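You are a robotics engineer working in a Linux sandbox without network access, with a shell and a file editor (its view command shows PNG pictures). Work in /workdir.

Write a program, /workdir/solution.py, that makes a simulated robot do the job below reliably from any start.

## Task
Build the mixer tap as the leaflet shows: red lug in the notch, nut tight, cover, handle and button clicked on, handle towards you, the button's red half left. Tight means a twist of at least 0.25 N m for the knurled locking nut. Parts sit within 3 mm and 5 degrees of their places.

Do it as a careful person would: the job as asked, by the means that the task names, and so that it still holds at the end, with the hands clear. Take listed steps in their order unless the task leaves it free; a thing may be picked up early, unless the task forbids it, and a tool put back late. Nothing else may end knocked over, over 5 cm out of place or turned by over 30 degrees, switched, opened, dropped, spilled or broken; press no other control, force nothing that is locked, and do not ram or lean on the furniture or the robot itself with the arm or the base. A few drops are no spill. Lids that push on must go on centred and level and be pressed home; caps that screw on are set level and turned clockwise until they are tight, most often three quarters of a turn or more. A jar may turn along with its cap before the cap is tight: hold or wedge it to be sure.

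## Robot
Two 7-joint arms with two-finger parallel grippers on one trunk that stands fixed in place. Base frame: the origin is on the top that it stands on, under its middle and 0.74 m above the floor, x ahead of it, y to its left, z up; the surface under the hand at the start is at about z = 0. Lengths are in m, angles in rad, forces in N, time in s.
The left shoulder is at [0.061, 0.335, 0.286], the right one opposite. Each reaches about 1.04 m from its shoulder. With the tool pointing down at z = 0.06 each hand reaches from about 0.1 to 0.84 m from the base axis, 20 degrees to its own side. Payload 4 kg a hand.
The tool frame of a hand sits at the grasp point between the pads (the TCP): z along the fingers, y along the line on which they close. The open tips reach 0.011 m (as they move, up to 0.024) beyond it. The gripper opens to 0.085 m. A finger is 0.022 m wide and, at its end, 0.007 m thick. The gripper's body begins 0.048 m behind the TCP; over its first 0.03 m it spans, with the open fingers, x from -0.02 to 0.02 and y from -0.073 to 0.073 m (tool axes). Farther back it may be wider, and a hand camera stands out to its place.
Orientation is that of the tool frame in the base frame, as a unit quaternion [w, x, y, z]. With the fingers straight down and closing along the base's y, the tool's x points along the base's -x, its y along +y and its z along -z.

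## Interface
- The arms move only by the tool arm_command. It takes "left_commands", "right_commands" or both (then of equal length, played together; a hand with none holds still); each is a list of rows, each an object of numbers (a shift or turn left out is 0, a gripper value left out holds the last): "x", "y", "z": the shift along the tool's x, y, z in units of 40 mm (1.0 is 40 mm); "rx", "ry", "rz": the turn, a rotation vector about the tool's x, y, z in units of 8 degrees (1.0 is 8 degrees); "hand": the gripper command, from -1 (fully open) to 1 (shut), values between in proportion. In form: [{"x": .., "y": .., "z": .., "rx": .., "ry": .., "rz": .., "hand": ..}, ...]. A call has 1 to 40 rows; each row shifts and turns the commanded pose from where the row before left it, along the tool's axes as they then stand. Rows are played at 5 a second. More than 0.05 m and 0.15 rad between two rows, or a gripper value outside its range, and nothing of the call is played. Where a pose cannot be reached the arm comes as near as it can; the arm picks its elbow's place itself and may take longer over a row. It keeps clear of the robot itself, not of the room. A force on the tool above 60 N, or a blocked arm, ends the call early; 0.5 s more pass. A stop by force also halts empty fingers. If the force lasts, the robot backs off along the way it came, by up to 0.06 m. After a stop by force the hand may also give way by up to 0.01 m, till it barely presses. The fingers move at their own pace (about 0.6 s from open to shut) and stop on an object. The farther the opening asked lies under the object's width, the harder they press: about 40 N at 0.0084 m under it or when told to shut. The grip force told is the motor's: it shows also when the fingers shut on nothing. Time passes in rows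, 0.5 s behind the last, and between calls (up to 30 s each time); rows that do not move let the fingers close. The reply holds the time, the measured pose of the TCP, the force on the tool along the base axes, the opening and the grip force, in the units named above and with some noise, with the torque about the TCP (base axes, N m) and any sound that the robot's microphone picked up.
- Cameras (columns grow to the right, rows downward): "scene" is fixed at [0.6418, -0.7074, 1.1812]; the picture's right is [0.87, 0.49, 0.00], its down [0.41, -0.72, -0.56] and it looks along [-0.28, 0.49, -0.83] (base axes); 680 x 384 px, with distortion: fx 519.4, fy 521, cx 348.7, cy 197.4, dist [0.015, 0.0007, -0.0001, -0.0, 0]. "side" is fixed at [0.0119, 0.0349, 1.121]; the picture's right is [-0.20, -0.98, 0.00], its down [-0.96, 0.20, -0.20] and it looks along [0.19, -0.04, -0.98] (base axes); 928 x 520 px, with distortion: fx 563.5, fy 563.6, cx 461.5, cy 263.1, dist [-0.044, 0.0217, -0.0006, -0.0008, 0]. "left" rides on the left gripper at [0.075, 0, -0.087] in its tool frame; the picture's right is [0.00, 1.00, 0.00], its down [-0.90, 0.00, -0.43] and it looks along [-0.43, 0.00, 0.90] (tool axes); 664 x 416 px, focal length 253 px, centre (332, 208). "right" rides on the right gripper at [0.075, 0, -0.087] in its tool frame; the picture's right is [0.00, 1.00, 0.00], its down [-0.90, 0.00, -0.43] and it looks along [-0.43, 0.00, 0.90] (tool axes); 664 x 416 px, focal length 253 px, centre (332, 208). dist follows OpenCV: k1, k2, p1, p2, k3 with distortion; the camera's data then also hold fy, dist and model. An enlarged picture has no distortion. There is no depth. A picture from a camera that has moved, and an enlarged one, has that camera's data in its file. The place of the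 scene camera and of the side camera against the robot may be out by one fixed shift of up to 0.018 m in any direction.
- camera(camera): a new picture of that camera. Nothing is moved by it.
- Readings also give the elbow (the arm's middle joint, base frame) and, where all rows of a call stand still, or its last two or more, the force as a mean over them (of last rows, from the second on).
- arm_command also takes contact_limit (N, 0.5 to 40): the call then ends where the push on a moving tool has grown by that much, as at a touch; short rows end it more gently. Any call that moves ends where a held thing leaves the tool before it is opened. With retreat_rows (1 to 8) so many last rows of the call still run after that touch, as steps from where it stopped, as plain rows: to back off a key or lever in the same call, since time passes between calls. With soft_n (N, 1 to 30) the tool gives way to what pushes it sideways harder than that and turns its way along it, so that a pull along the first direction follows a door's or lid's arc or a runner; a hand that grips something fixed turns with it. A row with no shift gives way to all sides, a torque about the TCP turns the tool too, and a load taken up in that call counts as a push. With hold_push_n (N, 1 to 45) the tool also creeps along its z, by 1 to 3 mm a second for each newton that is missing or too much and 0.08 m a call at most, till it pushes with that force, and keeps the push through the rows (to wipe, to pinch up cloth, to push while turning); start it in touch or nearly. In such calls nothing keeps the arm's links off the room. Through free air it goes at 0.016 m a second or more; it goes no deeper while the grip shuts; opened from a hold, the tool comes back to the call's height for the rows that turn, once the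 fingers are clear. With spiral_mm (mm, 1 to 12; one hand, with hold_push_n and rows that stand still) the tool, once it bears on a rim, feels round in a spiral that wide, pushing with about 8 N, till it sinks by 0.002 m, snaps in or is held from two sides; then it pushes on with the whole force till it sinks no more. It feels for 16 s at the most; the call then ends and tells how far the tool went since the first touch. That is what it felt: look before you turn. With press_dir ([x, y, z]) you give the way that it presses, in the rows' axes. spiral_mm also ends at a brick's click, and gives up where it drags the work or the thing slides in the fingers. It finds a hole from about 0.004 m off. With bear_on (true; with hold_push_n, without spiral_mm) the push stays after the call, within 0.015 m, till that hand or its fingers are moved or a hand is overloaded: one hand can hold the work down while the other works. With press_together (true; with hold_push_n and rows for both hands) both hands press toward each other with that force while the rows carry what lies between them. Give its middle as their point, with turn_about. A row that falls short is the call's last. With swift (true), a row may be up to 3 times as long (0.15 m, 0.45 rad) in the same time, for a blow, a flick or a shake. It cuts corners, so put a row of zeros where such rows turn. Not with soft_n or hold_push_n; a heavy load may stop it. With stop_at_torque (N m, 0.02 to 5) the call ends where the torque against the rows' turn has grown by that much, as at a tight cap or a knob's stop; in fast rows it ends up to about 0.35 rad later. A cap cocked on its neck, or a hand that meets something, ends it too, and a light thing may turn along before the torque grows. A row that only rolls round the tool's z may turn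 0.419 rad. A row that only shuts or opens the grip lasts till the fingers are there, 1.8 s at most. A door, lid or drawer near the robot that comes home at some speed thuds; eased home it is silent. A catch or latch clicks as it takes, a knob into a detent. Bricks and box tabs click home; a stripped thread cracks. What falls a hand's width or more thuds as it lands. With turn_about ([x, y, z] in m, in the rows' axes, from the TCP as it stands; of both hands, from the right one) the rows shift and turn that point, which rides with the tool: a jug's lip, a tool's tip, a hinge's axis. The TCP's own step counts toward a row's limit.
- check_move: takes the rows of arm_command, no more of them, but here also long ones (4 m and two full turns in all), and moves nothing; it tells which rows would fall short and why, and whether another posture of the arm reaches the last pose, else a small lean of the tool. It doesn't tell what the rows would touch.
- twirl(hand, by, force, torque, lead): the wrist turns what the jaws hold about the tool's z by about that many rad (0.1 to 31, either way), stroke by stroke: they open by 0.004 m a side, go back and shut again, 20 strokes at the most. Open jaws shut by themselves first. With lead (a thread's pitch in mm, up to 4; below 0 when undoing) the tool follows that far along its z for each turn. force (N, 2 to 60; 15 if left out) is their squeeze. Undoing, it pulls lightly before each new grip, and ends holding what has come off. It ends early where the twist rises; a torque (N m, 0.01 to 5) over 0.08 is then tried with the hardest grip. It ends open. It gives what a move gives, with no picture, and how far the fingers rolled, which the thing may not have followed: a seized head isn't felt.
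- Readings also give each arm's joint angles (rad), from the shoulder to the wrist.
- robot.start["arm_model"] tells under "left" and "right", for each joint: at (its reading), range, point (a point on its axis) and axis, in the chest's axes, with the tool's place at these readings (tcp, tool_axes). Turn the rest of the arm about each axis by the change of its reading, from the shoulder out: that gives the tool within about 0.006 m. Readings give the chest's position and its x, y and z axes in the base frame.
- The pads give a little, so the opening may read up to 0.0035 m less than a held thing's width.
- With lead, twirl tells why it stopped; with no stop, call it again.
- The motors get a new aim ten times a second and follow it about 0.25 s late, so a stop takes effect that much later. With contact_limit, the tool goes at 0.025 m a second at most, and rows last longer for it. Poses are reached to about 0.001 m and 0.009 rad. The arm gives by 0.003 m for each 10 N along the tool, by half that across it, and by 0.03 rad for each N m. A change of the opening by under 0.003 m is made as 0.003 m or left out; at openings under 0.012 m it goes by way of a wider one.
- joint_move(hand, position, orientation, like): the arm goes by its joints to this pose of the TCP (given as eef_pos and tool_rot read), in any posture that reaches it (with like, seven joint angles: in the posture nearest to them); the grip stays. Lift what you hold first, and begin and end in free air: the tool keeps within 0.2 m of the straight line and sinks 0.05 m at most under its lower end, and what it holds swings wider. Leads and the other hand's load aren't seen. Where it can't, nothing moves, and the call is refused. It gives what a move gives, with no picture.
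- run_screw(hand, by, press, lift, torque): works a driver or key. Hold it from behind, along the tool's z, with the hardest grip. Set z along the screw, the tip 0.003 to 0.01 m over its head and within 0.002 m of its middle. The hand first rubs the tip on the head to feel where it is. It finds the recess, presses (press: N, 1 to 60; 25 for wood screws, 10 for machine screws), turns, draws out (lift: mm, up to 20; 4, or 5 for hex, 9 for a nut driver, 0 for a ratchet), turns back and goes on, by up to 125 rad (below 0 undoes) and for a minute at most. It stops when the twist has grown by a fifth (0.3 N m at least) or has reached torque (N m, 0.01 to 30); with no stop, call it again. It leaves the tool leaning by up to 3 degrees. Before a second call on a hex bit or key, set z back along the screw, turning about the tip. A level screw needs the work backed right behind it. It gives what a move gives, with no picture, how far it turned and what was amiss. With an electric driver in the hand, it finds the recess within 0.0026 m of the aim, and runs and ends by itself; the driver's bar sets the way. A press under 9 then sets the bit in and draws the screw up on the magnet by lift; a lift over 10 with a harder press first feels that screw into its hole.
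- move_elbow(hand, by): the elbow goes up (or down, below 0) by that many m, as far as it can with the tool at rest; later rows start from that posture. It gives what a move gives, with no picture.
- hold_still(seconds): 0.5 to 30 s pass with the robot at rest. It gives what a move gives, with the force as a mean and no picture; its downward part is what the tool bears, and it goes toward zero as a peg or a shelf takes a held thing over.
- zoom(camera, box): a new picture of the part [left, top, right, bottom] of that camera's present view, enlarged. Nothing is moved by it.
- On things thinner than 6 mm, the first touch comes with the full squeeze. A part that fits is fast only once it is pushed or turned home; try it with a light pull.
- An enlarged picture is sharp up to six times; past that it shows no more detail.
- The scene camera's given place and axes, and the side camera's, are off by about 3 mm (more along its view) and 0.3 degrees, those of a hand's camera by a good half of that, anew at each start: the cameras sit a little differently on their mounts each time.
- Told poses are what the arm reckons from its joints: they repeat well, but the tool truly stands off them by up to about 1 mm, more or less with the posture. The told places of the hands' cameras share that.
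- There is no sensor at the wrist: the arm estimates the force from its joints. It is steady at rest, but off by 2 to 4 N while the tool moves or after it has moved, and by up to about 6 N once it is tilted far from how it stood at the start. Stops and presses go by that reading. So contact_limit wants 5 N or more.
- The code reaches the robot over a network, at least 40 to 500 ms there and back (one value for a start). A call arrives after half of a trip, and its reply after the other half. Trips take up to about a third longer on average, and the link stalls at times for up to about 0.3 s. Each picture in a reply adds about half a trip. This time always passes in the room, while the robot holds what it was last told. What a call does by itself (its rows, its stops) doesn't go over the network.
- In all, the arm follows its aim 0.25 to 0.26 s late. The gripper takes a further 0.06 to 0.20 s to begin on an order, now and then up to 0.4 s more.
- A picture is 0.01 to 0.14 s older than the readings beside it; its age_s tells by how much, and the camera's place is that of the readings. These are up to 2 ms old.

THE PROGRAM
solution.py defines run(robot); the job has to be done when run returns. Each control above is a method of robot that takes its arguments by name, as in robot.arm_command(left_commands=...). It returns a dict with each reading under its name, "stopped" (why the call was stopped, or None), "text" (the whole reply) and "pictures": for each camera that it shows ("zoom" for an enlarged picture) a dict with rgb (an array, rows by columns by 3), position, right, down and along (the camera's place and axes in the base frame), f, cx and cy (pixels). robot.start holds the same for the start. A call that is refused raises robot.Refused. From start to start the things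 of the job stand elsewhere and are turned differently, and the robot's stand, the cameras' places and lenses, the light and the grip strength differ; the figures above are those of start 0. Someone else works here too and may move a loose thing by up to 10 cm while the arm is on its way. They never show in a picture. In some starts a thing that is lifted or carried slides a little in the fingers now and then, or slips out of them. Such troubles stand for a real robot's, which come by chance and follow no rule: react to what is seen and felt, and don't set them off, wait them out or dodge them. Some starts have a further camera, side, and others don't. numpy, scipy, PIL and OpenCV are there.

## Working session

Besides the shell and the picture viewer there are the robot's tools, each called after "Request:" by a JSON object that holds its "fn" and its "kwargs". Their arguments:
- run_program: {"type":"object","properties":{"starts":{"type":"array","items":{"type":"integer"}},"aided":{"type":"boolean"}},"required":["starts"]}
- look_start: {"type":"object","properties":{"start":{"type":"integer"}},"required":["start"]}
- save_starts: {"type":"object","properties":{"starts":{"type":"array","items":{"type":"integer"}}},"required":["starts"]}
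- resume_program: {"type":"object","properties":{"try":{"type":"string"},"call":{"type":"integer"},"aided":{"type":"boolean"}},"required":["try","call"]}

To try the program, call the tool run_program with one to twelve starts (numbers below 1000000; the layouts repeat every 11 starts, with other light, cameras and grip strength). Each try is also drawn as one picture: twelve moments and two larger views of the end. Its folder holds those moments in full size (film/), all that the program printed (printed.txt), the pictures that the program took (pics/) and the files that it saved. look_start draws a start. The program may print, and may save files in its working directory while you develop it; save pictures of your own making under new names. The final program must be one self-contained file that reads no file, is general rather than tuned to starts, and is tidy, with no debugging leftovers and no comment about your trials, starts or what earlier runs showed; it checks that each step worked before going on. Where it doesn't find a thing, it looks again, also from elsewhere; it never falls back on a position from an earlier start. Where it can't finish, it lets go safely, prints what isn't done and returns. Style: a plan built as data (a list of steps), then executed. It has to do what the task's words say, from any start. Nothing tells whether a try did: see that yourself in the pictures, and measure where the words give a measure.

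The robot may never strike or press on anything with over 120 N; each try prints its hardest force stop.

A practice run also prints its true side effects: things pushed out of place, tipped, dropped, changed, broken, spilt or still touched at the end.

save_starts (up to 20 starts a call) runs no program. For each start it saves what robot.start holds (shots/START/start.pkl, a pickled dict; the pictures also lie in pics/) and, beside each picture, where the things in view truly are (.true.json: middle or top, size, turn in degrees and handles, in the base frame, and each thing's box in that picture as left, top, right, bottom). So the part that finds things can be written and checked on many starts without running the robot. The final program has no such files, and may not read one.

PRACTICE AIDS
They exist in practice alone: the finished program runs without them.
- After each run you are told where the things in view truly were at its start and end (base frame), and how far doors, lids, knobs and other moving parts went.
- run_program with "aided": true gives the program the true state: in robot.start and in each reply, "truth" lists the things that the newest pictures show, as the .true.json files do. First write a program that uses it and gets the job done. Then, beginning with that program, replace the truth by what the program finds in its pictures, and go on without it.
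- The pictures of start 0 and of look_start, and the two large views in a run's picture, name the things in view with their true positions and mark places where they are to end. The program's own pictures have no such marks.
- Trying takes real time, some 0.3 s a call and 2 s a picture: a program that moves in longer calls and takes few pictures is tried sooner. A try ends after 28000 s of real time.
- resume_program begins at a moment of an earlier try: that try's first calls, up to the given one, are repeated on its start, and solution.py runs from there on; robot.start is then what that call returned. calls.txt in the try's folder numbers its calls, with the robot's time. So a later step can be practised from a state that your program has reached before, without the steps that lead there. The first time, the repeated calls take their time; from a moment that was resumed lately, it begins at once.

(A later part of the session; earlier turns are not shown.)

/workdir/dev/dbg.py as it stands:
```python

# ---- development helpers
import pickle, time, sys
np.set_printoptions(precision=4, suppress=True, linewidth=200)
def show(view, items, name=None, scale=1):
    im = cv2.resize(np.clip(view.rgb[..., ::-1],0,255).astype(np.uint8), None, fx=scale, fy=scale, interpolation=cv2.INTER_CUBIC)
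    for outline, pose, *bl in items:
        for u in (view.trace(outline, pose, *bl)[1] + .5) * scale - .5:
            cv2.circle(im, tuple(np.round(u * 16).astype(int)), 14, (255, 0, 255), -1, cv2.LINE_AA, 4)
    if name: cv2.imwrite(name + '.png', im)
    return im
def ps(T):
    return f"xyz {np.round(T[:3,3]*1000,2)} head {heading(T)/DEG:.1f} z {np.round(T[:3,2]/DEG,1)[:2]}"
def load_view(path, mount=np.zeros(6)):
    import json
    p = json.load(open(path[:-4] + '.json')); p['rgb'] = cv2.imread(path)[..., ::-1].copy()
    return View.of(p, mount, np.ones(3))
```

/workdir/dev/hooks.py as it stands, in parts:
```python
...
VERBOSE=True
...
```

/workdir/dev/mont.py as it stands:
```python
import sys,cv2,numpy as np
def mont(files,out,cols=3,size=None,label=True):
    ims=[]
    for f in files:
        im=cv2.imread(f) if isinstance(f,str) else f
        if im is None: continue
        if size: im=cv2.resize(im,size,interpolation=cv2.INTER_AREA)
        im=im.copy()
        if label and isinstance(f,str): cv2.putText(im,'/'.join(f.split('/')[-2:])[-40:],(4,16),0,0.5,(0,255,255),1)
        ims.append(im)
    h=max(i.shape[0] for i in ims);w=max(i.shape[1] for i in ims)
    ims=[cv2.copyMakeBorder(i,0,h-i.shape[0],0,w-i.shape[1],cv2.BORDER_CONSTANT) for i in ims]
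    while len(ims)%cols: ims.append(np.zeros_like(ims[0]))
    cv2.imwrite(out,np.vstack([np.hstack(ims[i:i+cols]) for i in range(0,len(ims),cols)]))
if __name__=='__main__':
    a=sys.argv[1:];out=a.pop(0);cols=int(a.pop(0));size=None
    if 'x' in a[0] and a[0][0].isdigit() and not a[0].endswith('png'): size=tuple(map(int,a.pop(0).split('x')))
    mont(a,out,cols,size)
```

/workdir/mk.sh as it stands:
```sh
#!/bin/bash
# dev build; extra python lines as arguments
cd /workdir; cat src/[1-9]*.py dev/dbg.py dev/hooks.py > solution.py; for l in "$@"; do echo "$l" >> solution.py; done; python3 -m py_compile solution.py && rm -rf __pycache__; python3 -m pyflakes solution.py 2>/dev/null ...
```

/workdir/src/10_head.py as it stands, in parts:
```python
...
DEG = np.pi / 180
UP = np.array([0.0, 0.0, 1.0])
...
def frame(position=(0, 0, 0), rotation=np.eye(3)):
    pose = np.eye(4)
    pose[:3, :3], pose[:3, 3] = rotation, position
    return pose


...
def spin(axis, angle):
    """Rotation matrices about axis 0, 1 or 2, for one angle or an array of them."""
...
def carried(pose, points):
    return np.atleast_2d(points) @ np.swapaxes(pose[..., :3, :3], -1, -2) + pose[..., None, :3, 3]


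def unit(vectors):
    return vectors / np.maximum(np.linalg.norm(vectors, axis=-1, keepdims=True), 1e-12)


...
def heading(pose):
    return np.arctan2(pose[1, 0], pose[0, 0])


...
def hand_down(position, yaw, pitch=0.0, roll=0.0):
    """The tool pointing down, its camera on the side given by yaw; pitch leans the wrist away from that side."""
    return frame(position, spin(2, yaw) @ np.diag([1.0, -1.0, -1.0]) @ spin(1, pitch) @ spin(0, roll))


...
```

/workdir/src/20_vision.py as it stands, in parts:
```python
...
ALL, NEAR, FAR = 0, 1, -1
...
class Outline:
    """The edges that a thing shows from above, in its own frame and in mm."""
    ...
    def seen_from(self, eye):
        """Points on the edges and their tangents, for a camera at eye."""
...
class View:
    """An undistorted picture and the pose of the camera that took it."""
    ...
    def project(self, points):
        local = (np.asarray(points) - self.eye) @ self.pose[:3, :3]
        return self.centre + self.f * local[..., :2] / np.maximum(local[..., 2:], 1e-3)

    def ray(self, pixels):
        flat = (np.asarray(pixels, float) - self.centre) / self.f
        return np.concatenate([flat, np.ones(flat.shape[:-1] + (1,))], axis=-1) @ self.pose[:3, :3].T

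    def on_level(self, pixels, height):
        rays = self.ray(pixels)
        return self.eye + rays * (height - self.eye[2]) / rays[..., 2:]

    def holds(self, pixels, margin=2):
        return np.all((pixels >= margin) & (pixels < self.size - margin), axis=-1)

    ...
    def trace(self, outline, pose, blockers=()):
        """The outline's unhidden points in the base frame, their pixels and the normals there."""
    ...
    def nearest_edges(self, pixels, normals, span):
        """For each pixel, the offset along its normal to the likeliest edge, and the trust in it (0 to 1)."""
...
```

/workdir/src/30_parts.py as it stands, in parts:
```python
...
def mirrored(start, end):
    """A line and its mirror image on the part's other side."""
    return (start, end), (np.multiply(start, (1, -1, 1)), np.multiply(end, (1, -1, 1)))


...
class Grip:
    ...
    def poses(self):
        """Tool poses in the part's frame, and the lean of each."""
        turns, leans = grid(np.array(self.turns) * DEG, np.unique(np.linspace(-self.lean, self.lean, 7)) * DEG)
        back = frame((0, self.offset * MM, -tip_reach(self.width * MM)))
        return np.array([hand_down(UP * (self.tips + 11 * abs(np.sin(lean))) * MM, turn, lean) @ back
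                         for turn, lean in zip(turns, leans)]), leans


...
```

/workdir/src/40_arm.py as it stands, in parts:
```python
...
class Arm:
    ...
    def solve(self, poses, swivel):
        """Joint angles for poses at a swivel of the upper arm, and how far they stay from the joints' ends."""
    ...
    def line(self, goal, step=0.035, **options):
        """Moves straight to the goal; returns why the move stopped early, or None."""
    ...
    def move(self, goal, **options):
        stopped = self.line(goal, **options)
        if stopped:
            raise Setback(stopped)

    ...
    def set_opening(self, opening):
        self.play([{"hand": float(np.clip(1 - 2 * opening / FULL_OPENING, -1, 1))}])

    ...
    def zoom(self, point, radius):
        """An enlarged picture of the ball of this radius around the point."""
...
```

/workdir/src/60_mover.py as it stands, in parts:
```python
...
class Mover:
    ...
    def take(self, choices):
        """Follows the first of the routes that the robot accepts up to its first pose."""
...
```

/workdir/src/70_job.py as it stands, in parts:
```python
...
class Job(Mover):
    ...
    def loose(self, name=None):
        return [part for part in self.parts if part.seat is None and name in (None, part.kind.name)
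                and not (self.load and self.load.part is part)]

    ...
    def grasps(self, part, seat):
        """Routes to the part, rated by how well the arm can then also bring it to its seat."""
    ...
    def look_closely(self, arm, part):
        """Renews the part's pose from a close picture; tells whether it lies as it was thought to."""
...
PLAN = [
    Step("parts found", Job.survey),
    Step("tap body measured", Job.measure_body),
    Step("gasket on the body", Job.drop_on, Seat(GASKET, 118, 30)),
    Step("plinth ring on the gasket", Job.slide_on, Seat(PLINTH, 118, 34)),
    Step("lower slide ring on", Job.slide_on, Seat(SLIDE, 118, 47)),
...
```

View /workdir/my/m.png

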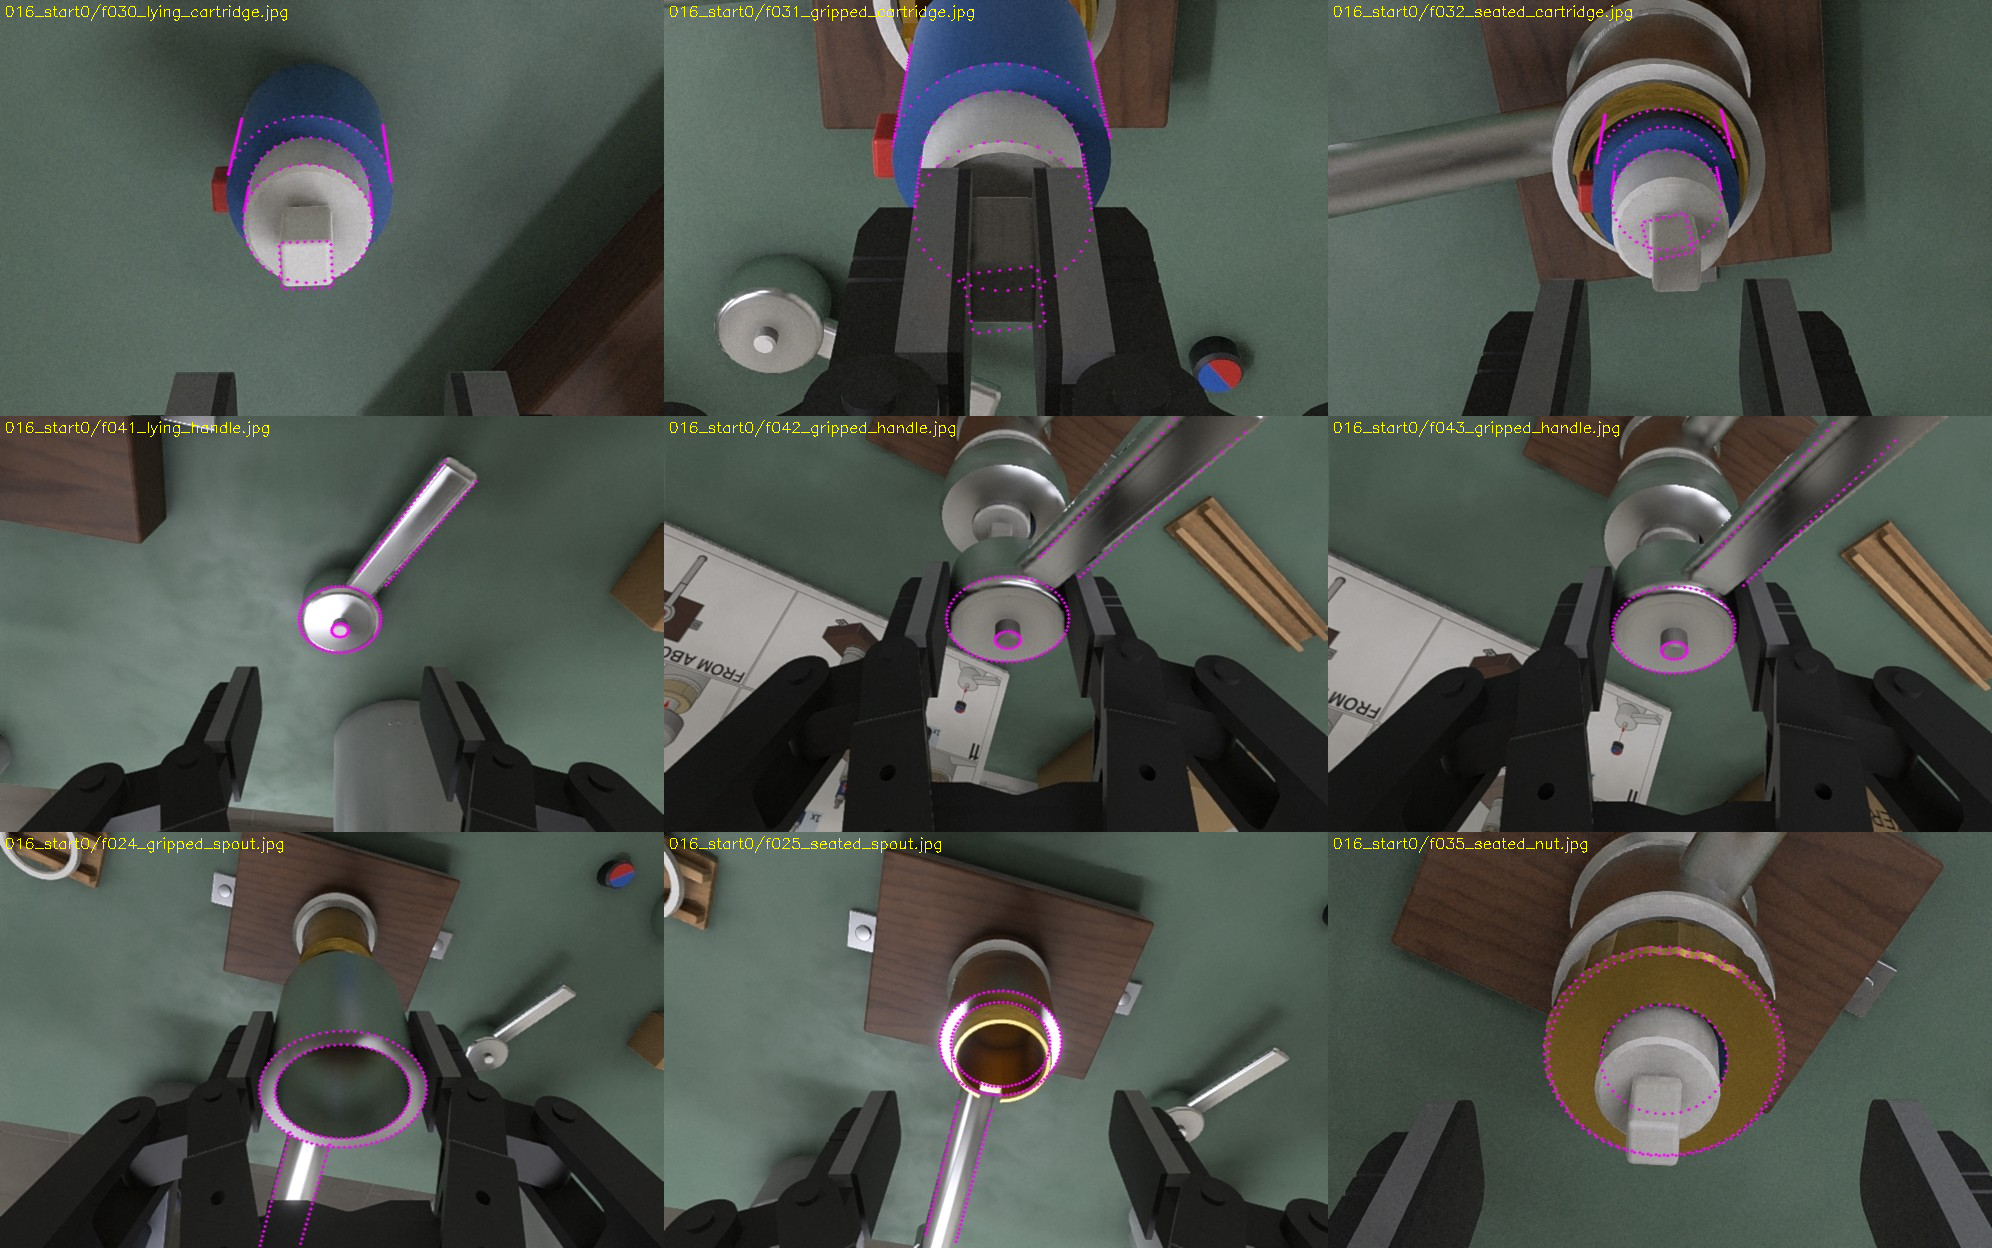

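```bash
cd /workdir && cat >> dev/lib.py <<'E'
def fitfile(pattern):
    f=sorted(glob.glob(pattern))[0];d=pickle.load(open(f,'rb'))
    d['view']=View(d['rgb'].astype(np.float32),d['pose'],d['f'],d['centre']);d['name']=f;return d
E
cat > dev/t9.py <<'E'
exec(open('/workdir/dev/lib.py').read())
from mont import mont
ims=[]
for n in (42,43,44,45):
    d=fitfile(f'runs/016_start0/f{n:03d}*.pkl');v=d['view']
    K=np.array([[1500,0,350],[0,1500,350-20],[0,0,1.]])
    ims.append(cv2.warpPerspective(d['rgb'][...,::-1],K@np.linalg.inv(v.lens),(700,700),flags=cv2.INTER_CUBIC))
    print(n,v.f,v.centre,ps(np.linalg.solve(d['tool'],d['guess'])),ps(np.linalg.solve(d['tool'],d['fit'])))
mont(ims,'my/m.png',2)
E
python3 dev/t9.py
```

```text
42 386.5 [332.8 102.5] xyz [ 1.19 -0.28 29.48] head 30.3 z [-10.  -0.] xyz [-2.37 -0.56 36.39] head 31.5 z [-7.2 -0.1]
43 412.2 [334.4 104.4] xyz [-2.37 -0.56 36.39] head 31.5 z [-7.2 -0.1] xyz [-7.7  -0.57 42.08] head 29.9 z [-6.4 -0.2]
44 436.9 [333.7  97.3] xyz [-7.7  -0.57 42.08] head 29.9 z [-6.4 -0.2] xyz [-10.08  -1.14  43.97] head 29.1 z [-7.2  0.1]
45 445.4 [335.5  91.7] xyz [-10.08  -1.14  43.97] head 29.1 z [-7.2  0.1] xyz [-8.31 -0.86 42.55] head 28.3 z [-8.2  0.1]
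```

View /workdir/my/m.png

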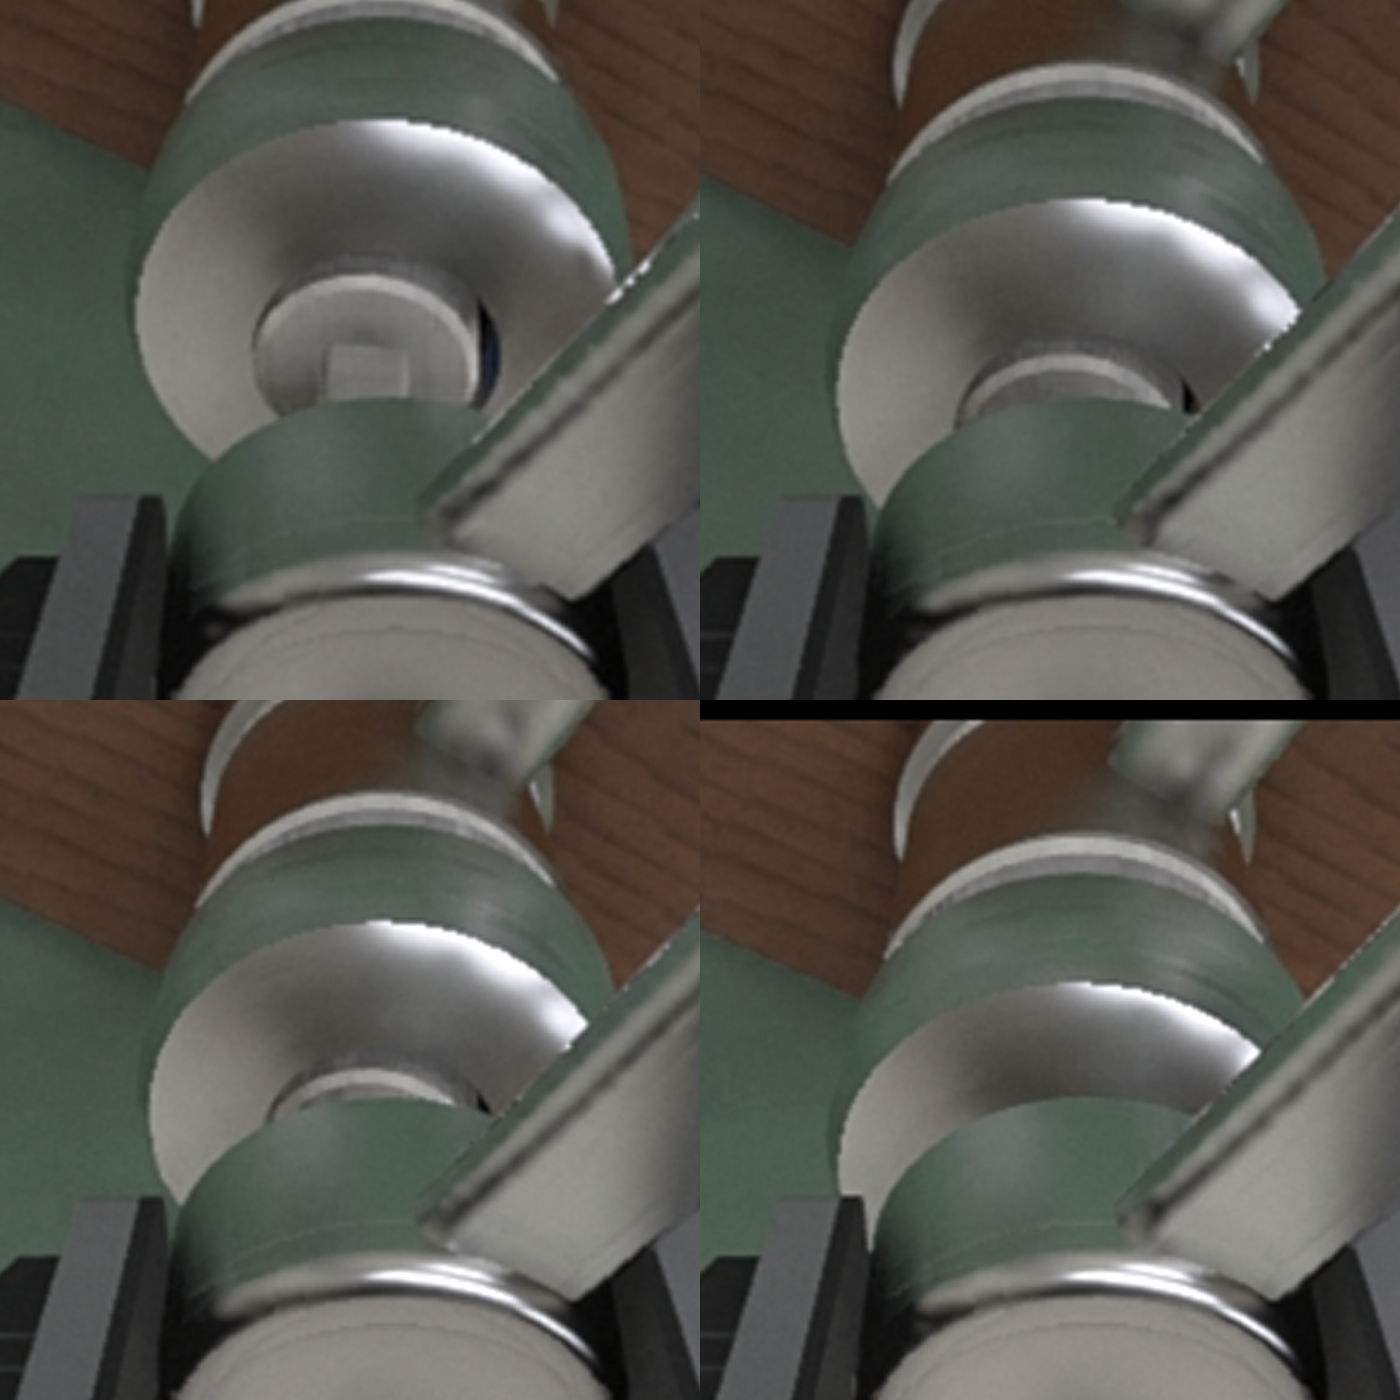

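```bash
cd /workdir && cat > dev/y2.py <<'E'

def _exp(job,seat):
    global VERBOSE;VERBOSE=False
    out={}
    for name,h0 in (('handle',0.027),('button',0.011),('cartridge',0.055)):
        part=job.loose(name)[0];route=job.take([r for r in job.grasps(part,seat) if r.arm.name=='right']);a=route.arm
        a.set_opening(0.085);a.move(route.poses[1]);job.look_closely(a,part);P=part.pose;yaw=heading(route.poses[1]);views=[]
        for dyaw,h,pitch in ((0,0.09,0),(0,0.04,0),(40,0.045,-20),(80,0.05,15),(-40,0.04,-30),(-80,0.06,0)):
            T=hand_down(P[:3,3]+UP*(h0+h),yaw+dyaw*DEG,pitch*DEG)
            if a.line(T): print('short',name,dyaw)
            a.line(T)
            for r in ((0.03,0.1) if name=='handle' else (0.03,)):
                v=a.zoom(P[:3,3]+UP*h0,r);views.append(dict(rgb=np.clip(v.rgb,0,255).astype(np.uint8),pose=v.pose,f=v.f,centre=v.centre))
        out[name]=(P,views);a.line(route.poses[0])
    pickle.dump(out,open('views.pkl','wb'))
PLAN[2]=replace(PLAN[2],action=_exp)
E
./mk.sh "RESUME=('runs/016_start0',2);STOP=3" "$(cat dev/y2.py)"; sed -n 58,64p runs/016_start0/calls.txt
```

```text
58 86.0 s arm_command
59 86.2 s zoom
60 88.6 s arm_command
61 88.8 s zoom
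62 90.4 s arm_command
63 90.7 s zoom
64 92.3 s arm_command
```

Request:
{"fn": "resume_program", "kwargs": {"try": "016_start0", "call": 62, "aided": true}}

```text
start 0: the program ran to its end; ended at 91 s after 0 calls; force stops 0; side effects: none; picture: runs/017_start0/film.png
truly, at the start (base frame, m): base gasket middle [0.3, 0.277, 0.016], turned -103.0 degrees; plinth ring middle [0.454, 0.182, 0.007], turned -124.0 degrees; slide ring middle [0.281, 0.193, 0.016], turned -103.0 degrees; swivel spout middle [0.135, -0.094, 0.025], turned 175.0 degrees; slide ring middle [0.262, 0.109, 0.016], turned -103.0 degrees; valve cartridge middle [0.385, -0.094, 0.036], turned 128.0 degrees; knurled locking nut middle [0.179, 0.221, 0.008], turned -7.0 degrees; dome cover middle [0.334, -0.371, 0.012], turned 140.0 degrees; tap handle middle [0.205, -0.274, 0.017], turned 72.0 degrees; hot and cold button middle [0.342, -0.294, 0.006], turned -140.0 degrees; tap carton middle [0.63, 0.37, 0.035], turned -86.0 degrees; mixer tap leaflet middle [0.596, -0.152, 0.133], turned -97.0 degrees; ring rest middle [0.281, 0.193, 0.007], turned -103.0 degrees
truly, at the end (base frame, m): base gasket middle [0.3, 0.277, 0.016], turned -103.0 degrees; plinth ring middle [0.454, 0.182, 0.007], turned -124.0 degrees; slide ring middle [0.281, 0.193, 0.016], turned -103.0 degrees; swivel spout middle [0.135, -0.094, 0.025], turned 175.0 degrees; slide ring middle [0.262, 0.109, 0.016], turned -103.0 degrees; valve cartridge middle [0.385, -0.094, 0.036], turned 128.0 degrees; knurled locking nut middle [0.179, 0.221, 0.008], turned -7.0 degrees; dome cover middle [0.334, -0.371, 0.012], turned 140.0 degrees; tap handle middle [0.205, -0.274, 0.017], turned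 72.0 degrees; hot and cold button middle [0.342, -0.294, 0.006], turned -140.0 degrees; mixer tap leaflet middle [0.596, -0.152, 0.133], turned -97.0 degrees; ring rest middle [0.281, 0.193, 0.007], turned -103.0 degrees; prop block middle [0.225, -0.423, 0.017], turned -90.0 degrees
=== 2 gasket on the body (call 0, t 90, real 18)
gasket on the body: no way there is clear
gasket on the body: no way there is clear
gasket on the body: no way there is clear
gasket on the body: no way there is clear
Not done: gasket on the body; plinth ring on the gasket; lower slide ring on; spout on; upper slide ring on; cartridge in, its red lug in the notch; nut tight; dome cover clicked on; handle clicked on, towards the robot; button clicked on, red half left; hands clear
```

```bash
cd /workdir && sed -i "s/ if r.arm.name=='right'\]/]/" dev/y2.py && ./mk.sh "RESUME=('runs/016_start0',2);STOP=3" "$(cat dev/y2.py)"
```

```text
(no output)
```

Request:
{"fn": "resume_program", "kwargs": {"try": "016_start0", "call": 62, "aided": true}}

```text
start 0: the program ran to its end; ended at 193 s after 80 calls; force stops 0; side effects: none; picture: runs/018_start0/film.png
truly, at the start (base frame, m): base gasket middle [0.3, 0.277, 0.016], turned -103.0 degrees; plinth ring middle [0.454, 0.182, 0.007], turned -124.0 degrees; slide ring middle [0.281, 0.193, 0.016], turned -103.0 degrees; swivel spout middle [0.135, -0.094, 0.025], turned 175.0 degrees; slide ring middle [0.262, 0.109, 0.016], turned -103.0 degrees; valve cartridge middle [0.385, -0.094, 0.036], turned 128.0 degrees; knurled locking nut middle [0.179, 0.221, 0.008], turned -7.0 degrees; dome cover middle [0.334, -0.371, 0.012], turned 140.0 degrees; tap handle middle [0.205, -0.274, 0.017], turned 72.0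 degrees; hot and cold button middle [0.342, -0.294, 0.006], turned -140.0 degrees; tap carton middle [0.63, 0.37, 0.035], turned -86.0 degrees; mixer tap leaflet middle [0.596, -0.152, 0.133], turned -97.0 degrees; ring rest middle [0.281, 0.193, 0.007], turned -103.0 degrees
truly, at the end (base frame, m): base gasket middle [0.3, 0.277, 0.016], turned -103.0 degrees; plinth ring middle [0.454, 0.182, 0.007], turned -124.0 degrees; slide ring middle [0.281, 0.193, 0.016], turned -103.0 degrees; swivel spout middle [0.135, -0.094, 0.025], turned 175.0 degrees; slide ring middle [0.262, 0.109, 0.016], turned -103.0 degrees; valve cartridge middle [0.385, -0.094, 0.036], turned 128.0 degrees; knurled locking nut middle [0.179, 0.221, 0.008], turned -7.0 degrees; dome cover middle [0.334, -0.371, 0.012], turned 140.0 degrees; tap handle middle [0.205, -0.274, 0.017], turned 72.0 degrees; hot and cold button middle [0.342, -0.294, 0.006], turned -140.0 degrees; mixer tap leaflet middle [0.596, -0.152, 0.133], turned -97.0 degrees; prop block middle [0.225, -0.423, 0.017], turned -90.0 degrees; ring rest middle [0.281, 0.193, 0.007], turned -103.0 degrees
=== 2 gasket on the body (call 0, t 90, real 0)
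  take left cost 0.98 yaw 12 lean 10 swivel 0.00
    f001_lying_handle q 0.61 xyz [ 175.99 -264.03   -0.21] head -18.7 z [-0. -0.] | d [ 3.2 -1.  -0.2] 0.4deg
  take left cost 1.02 yaw -66 lean 8 swivel 0.00
    f002_lying_button q 1.01 xyz [ 341.64 -295.2     0.08] head 40.0 z [0. 0.] | d [-4.6 -5.1  0.1] 0.9deg
short button 40
short button -40
  take left cost 0.34 yaw -144 lean 0 swivel 0.00
    f003_lying_cartridge q 0.46 xyz [383.34 -96.03   0.38] head 39.3 z [0. 0.] | d [2.4 4.1 0.4] 2.9deg
=== 3 plinth ring on the gasket (call 80, t 193, real 30)
=== 4 lower slide ring on (call 80, t 193, real 30)
=== 5 spout on (call 80, t 193, real 30)
=== 6 upper slide ring on (call 80, t 193, real 30)
=== 7 cartridge in, its red lug in the notch (call 80, t 193, real 30)
=== 8 nut tight (call 80, t 193, real 30)
=== 9 dome cover clicked on (call 80, t 193, real 30)
=== 10 handle clicked on, towards the robot (call 80, t 193, real 30)
=== 11 button clicked on, red half left (call 80, t 193, real 30)
=== 12 hands clear (call 80, t 193, real 30)
The tap is built.
```

```bash
cd /workdir && cat > dev/t10.py <<'E'
exec(open('/workdir/dev/lib.py').read())
from mont import mont
D=pickle.load(open('runs/018_start0/views.pkl','rb'))
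P,vs=D['handle']
mont([v['rgb'][...,::-1] for v in vs],'my/m.png',3)
E
python3 dev/t10.py
```

```text
(no output)
```

View /workdir/my/m.png

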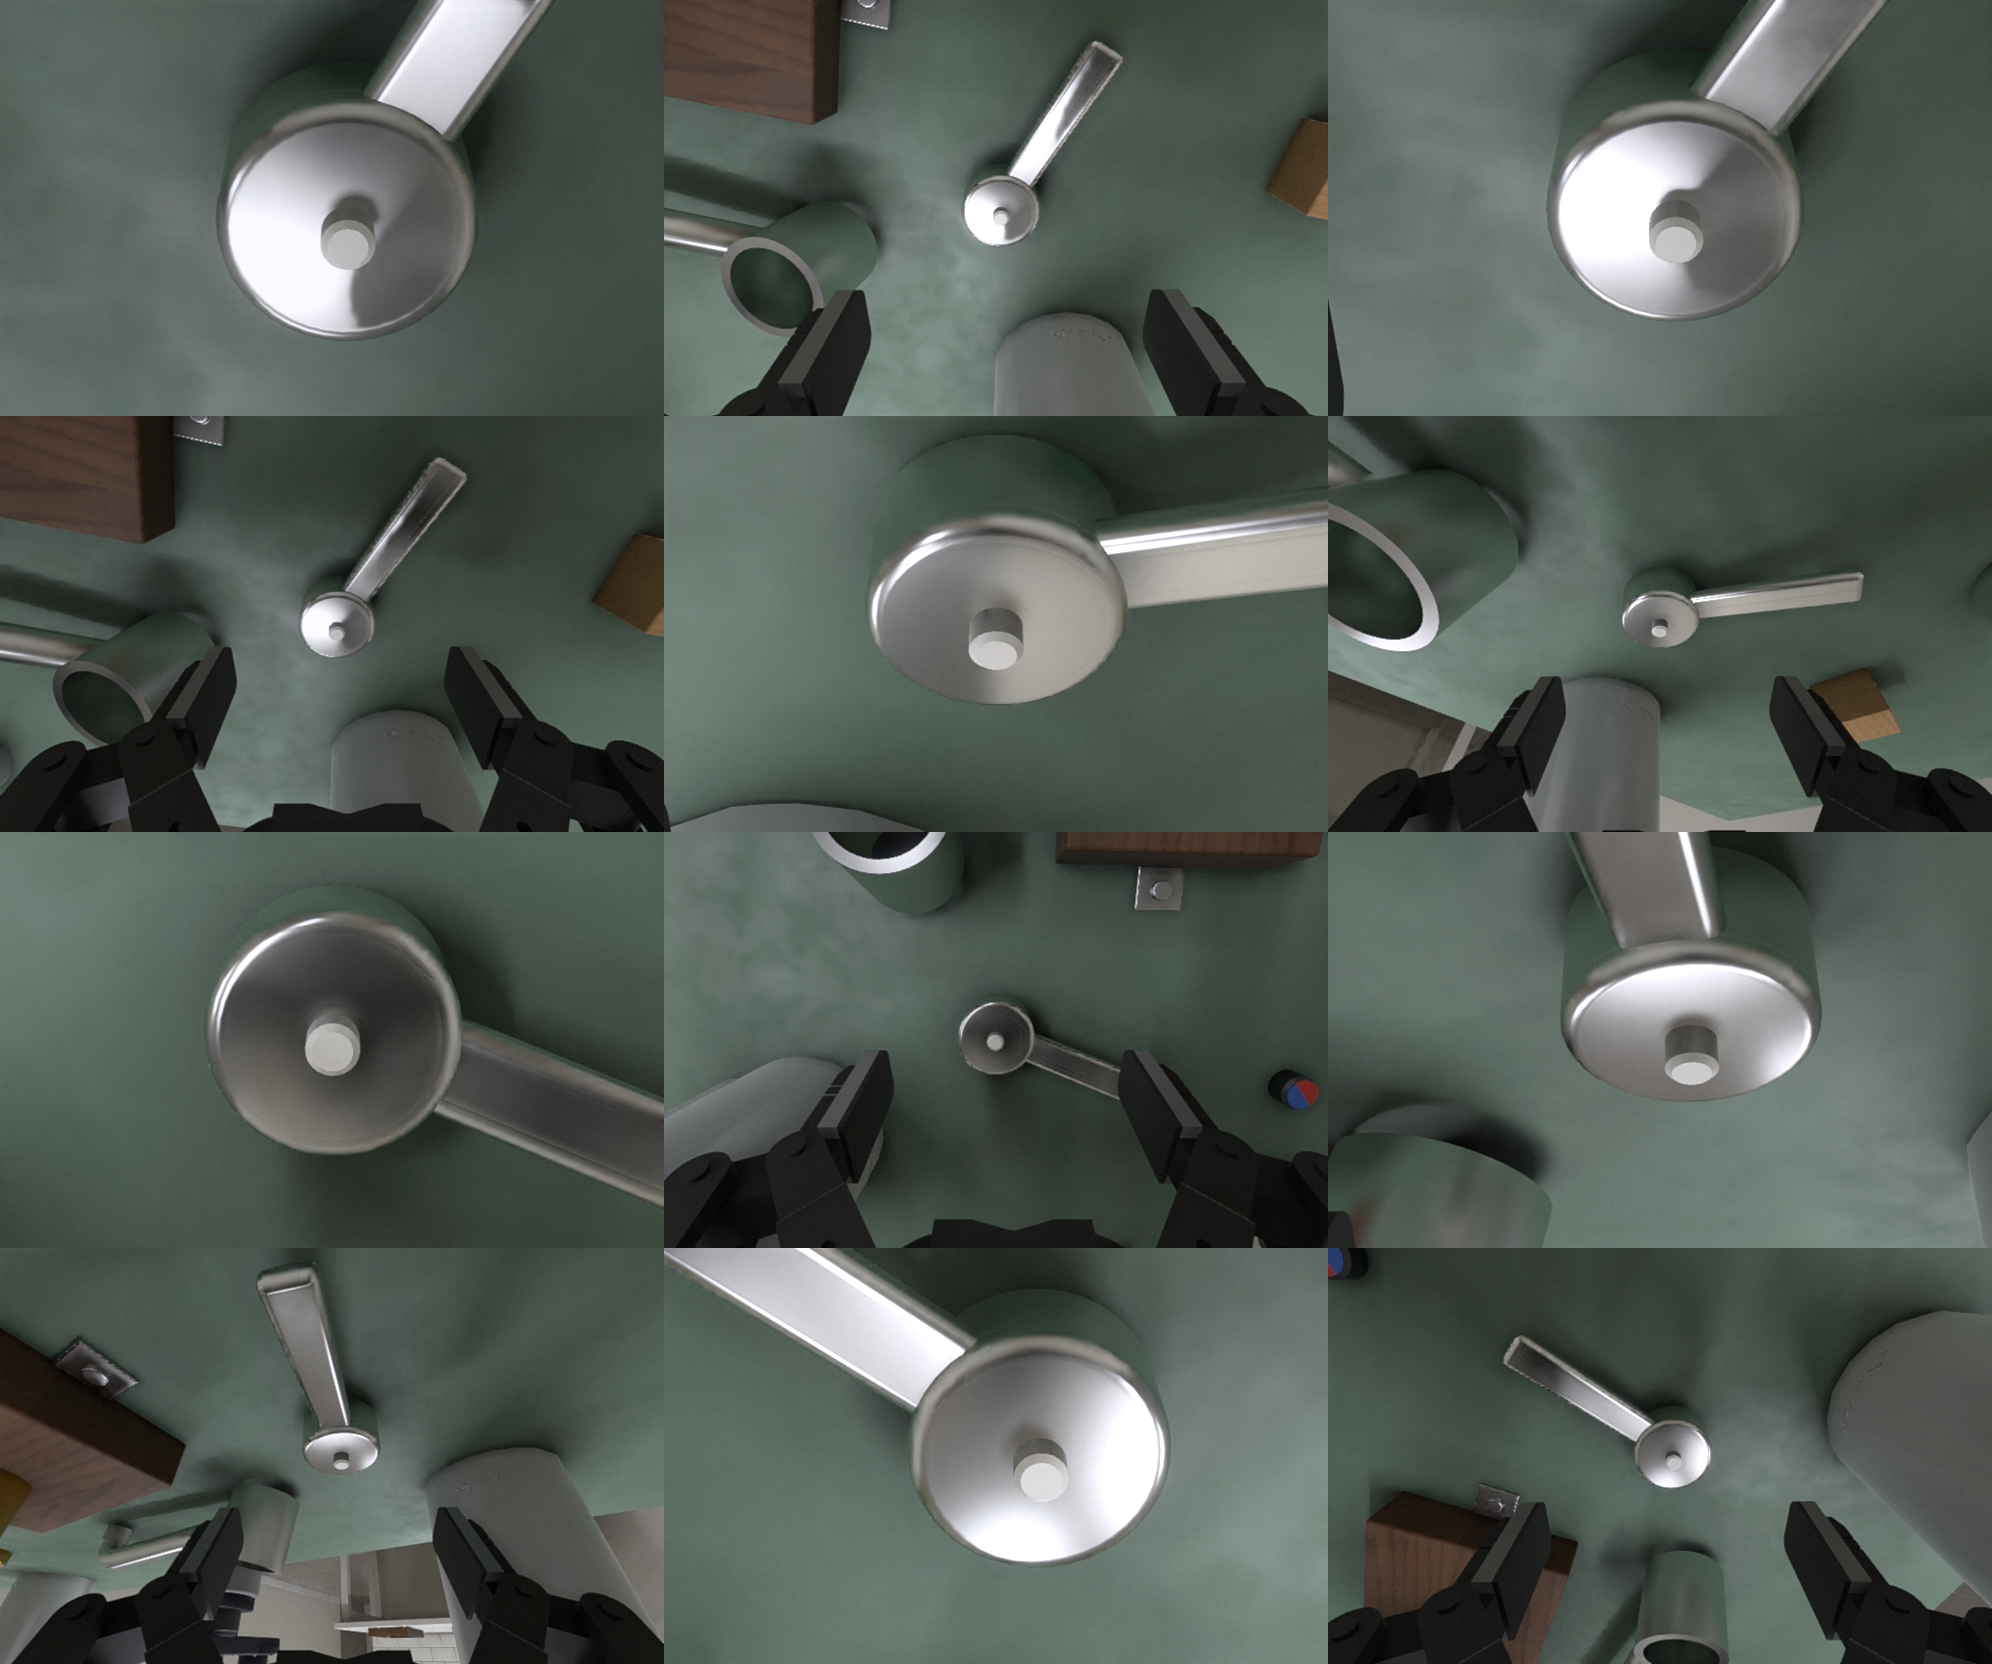

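```bash
cd /workdir && cat > dev/t11.py <<'E'
exec(open('/workdir/dev/lib.py').read())
from mont import mont
D=pickle.load(open('runs/018_start0/views.pkl','rb'))
P,vs=D['handle']
V=[View(v['rgb'].astype(np.float32),v['pose'],v['f'],v['centre']) for v in vs]
# hand-picked pixels: pin top centre in the close views
pix={0:(348,246),2:(1676-1328,242),4:(994-664,654-416),6:(333,1052-832),8:(1692-1328,1072-832),10:(1042-664,1480-1248)}
A=np.zeros((3,3));b=np.zeros(3)
for i,p in pix.items():
    d=unit(V[i].ray(p));M=np.eye(3)-np.outer(d,d);A+=M;b+=M@V[i].eye
X=np.linalg.solve(A,b);print('pin top',X*1000,[np.round(V[i].project(X)-p,1) for i,p in pix.items()])
def fitc(o,z0,idx,name):
    # per view: anchor on the pin top ray at height z0
    par=np.array(o,float)
    def outl(par): return mk(par)
    for it,span in enumerate((10,8,6,5,4,3,3)):
        rows=[];rhs=[];W=[]
        for i in idx:
            j=i-i%2
            top=V[j].on_level(pix[j],X[2]);T=frame(top-[0,0,z0],spin(2,par[-1]*DEG))
            pts,px,nr=V[i].trace(mk(par),T);off,tr=V[i].nearest_edges(px,nr,span if i%2==0 else max(span/2.5,2))
            J=[]
            for k in range(len(par)):
                q=par.copy();q[k]+=.01;T2=frame(top-[0,0,z0],spin(2,q[-1]*DEG))
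                e=np.linalg.solve(T,np.append(V[i].eye,1))[:3]
                p1=V[i].project(carried(T,mk(par).seen_from(e)[0]));p2=V[i].project(carried(T2,mk(q).seen_from(e)[0]))
                if len(p1)!=len(p2): J.append(np.zeros(len(px)));continue
                J.append((((p2-p1)[V[i].holds(p1)])*nr).sum(-1)/.01)
            rows.append(np.array(J).T);rhs.append(off);W.append(tr/(1+(2*off/span)**2))
        R=np.vstack(rows);r=np.hstack(rhs);w=np.hstack(W)
        par+=np.linalg.solve(R.T*w@R+np.eye(len(par))*.1,R.T*w@r)
    print(name,np.round(par,2),'rms',np.sqrt((w*r*r).sum()/w.sum()).round(2));return par
mk=lambda p:Outline(((p[0],p[1],ALL),));a=fitc([19.7,25,0],0.034,[0,2,4,6,8,10],'hub')
mk=lambda p:Outline(((p[0],p[1],NEAR),));fitc([19.7,25,0],0.034,[0,2,4,6,8,10],'hub near')
mk=lambda p:Outline(((p[0],p[1],FAR),));fitc([19.7,25,0],0.034,[0,2,4,6,8,10],'hub far')
mk=lambda p:Outline(((p[0],p[1],NEAR),));fitc([20,0,0],0.034,[0,2,4,6,8,10],'hub bottom')
mk=lambda p:Outline(((p[0],p[1],ALL),));fitc([2.9,34,0],0.034,[0,2,4,6,8,10],'pin top')
mk=lambda p:Outline(((p[0],p[1],ALL),));fitc([3.9,33,0],0.034,[0,2,4,6,8,10],'pin')
mk=lambda p:Outline(lines=mirrored((25,p[0],p[1]),(80,p[2],p[3])));l=fitc([7.5,22,7.5,28,-18],0.034,[1,3,5,7,9,11],'lever')
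mk=lambda p:Outline(lines=(((p[0],-5,l[3]+1),(p[0],5,l[3]+1)),));e=fitc([88,l[-1]],0.034,[1,3,5,9,11],'end')
o=Outline(((a[0],a[1],ALL),(3.9,33,ALL),(20,0,NEAR)),lines=(*mirrored((25,l[0],l[1]),(80,l[2],l[3])),((e[0],-5,l[3]+1),(e[0],5,l[3]+1))))
mont([show(V[i],[(o,frame(V[i-i%2].on_level(pix[i-i%2],X[2])-[0,0,.034],spin(2,l[-1]*DEG)))]) for i in range(12)],'my/m.png',3)
E
python3 dev/t11.py
```

```text
pin top [ 171.6796 -265.0343   27.8873] [array([-1.7,  0.3]), array([-0.7,  1.6]), array([ 2.3, -0.5]), array([-1.4, -0. ]), array([ 1.7, -0.7]), array([-2.2,  0. ])]
hub [19.45 26.45  0.  ] rms 1.17
hub near [19.23 25.75  0.  ] rms 0.94
hub far [19.12 26.91 -0.01] rms 1.07
hub bottom [19.65  0.54  0.  ] rms 1.29
pin top [ 3.04 34.33 -0.  ] rms 0.93
pin [ 4.03 33.27 -0.  ] rms 0.74
lever [  8.15  22.41   6.95  31.77 -17.51] rms 0.87
end [ 87.55 -14.41] rms 0.85
```

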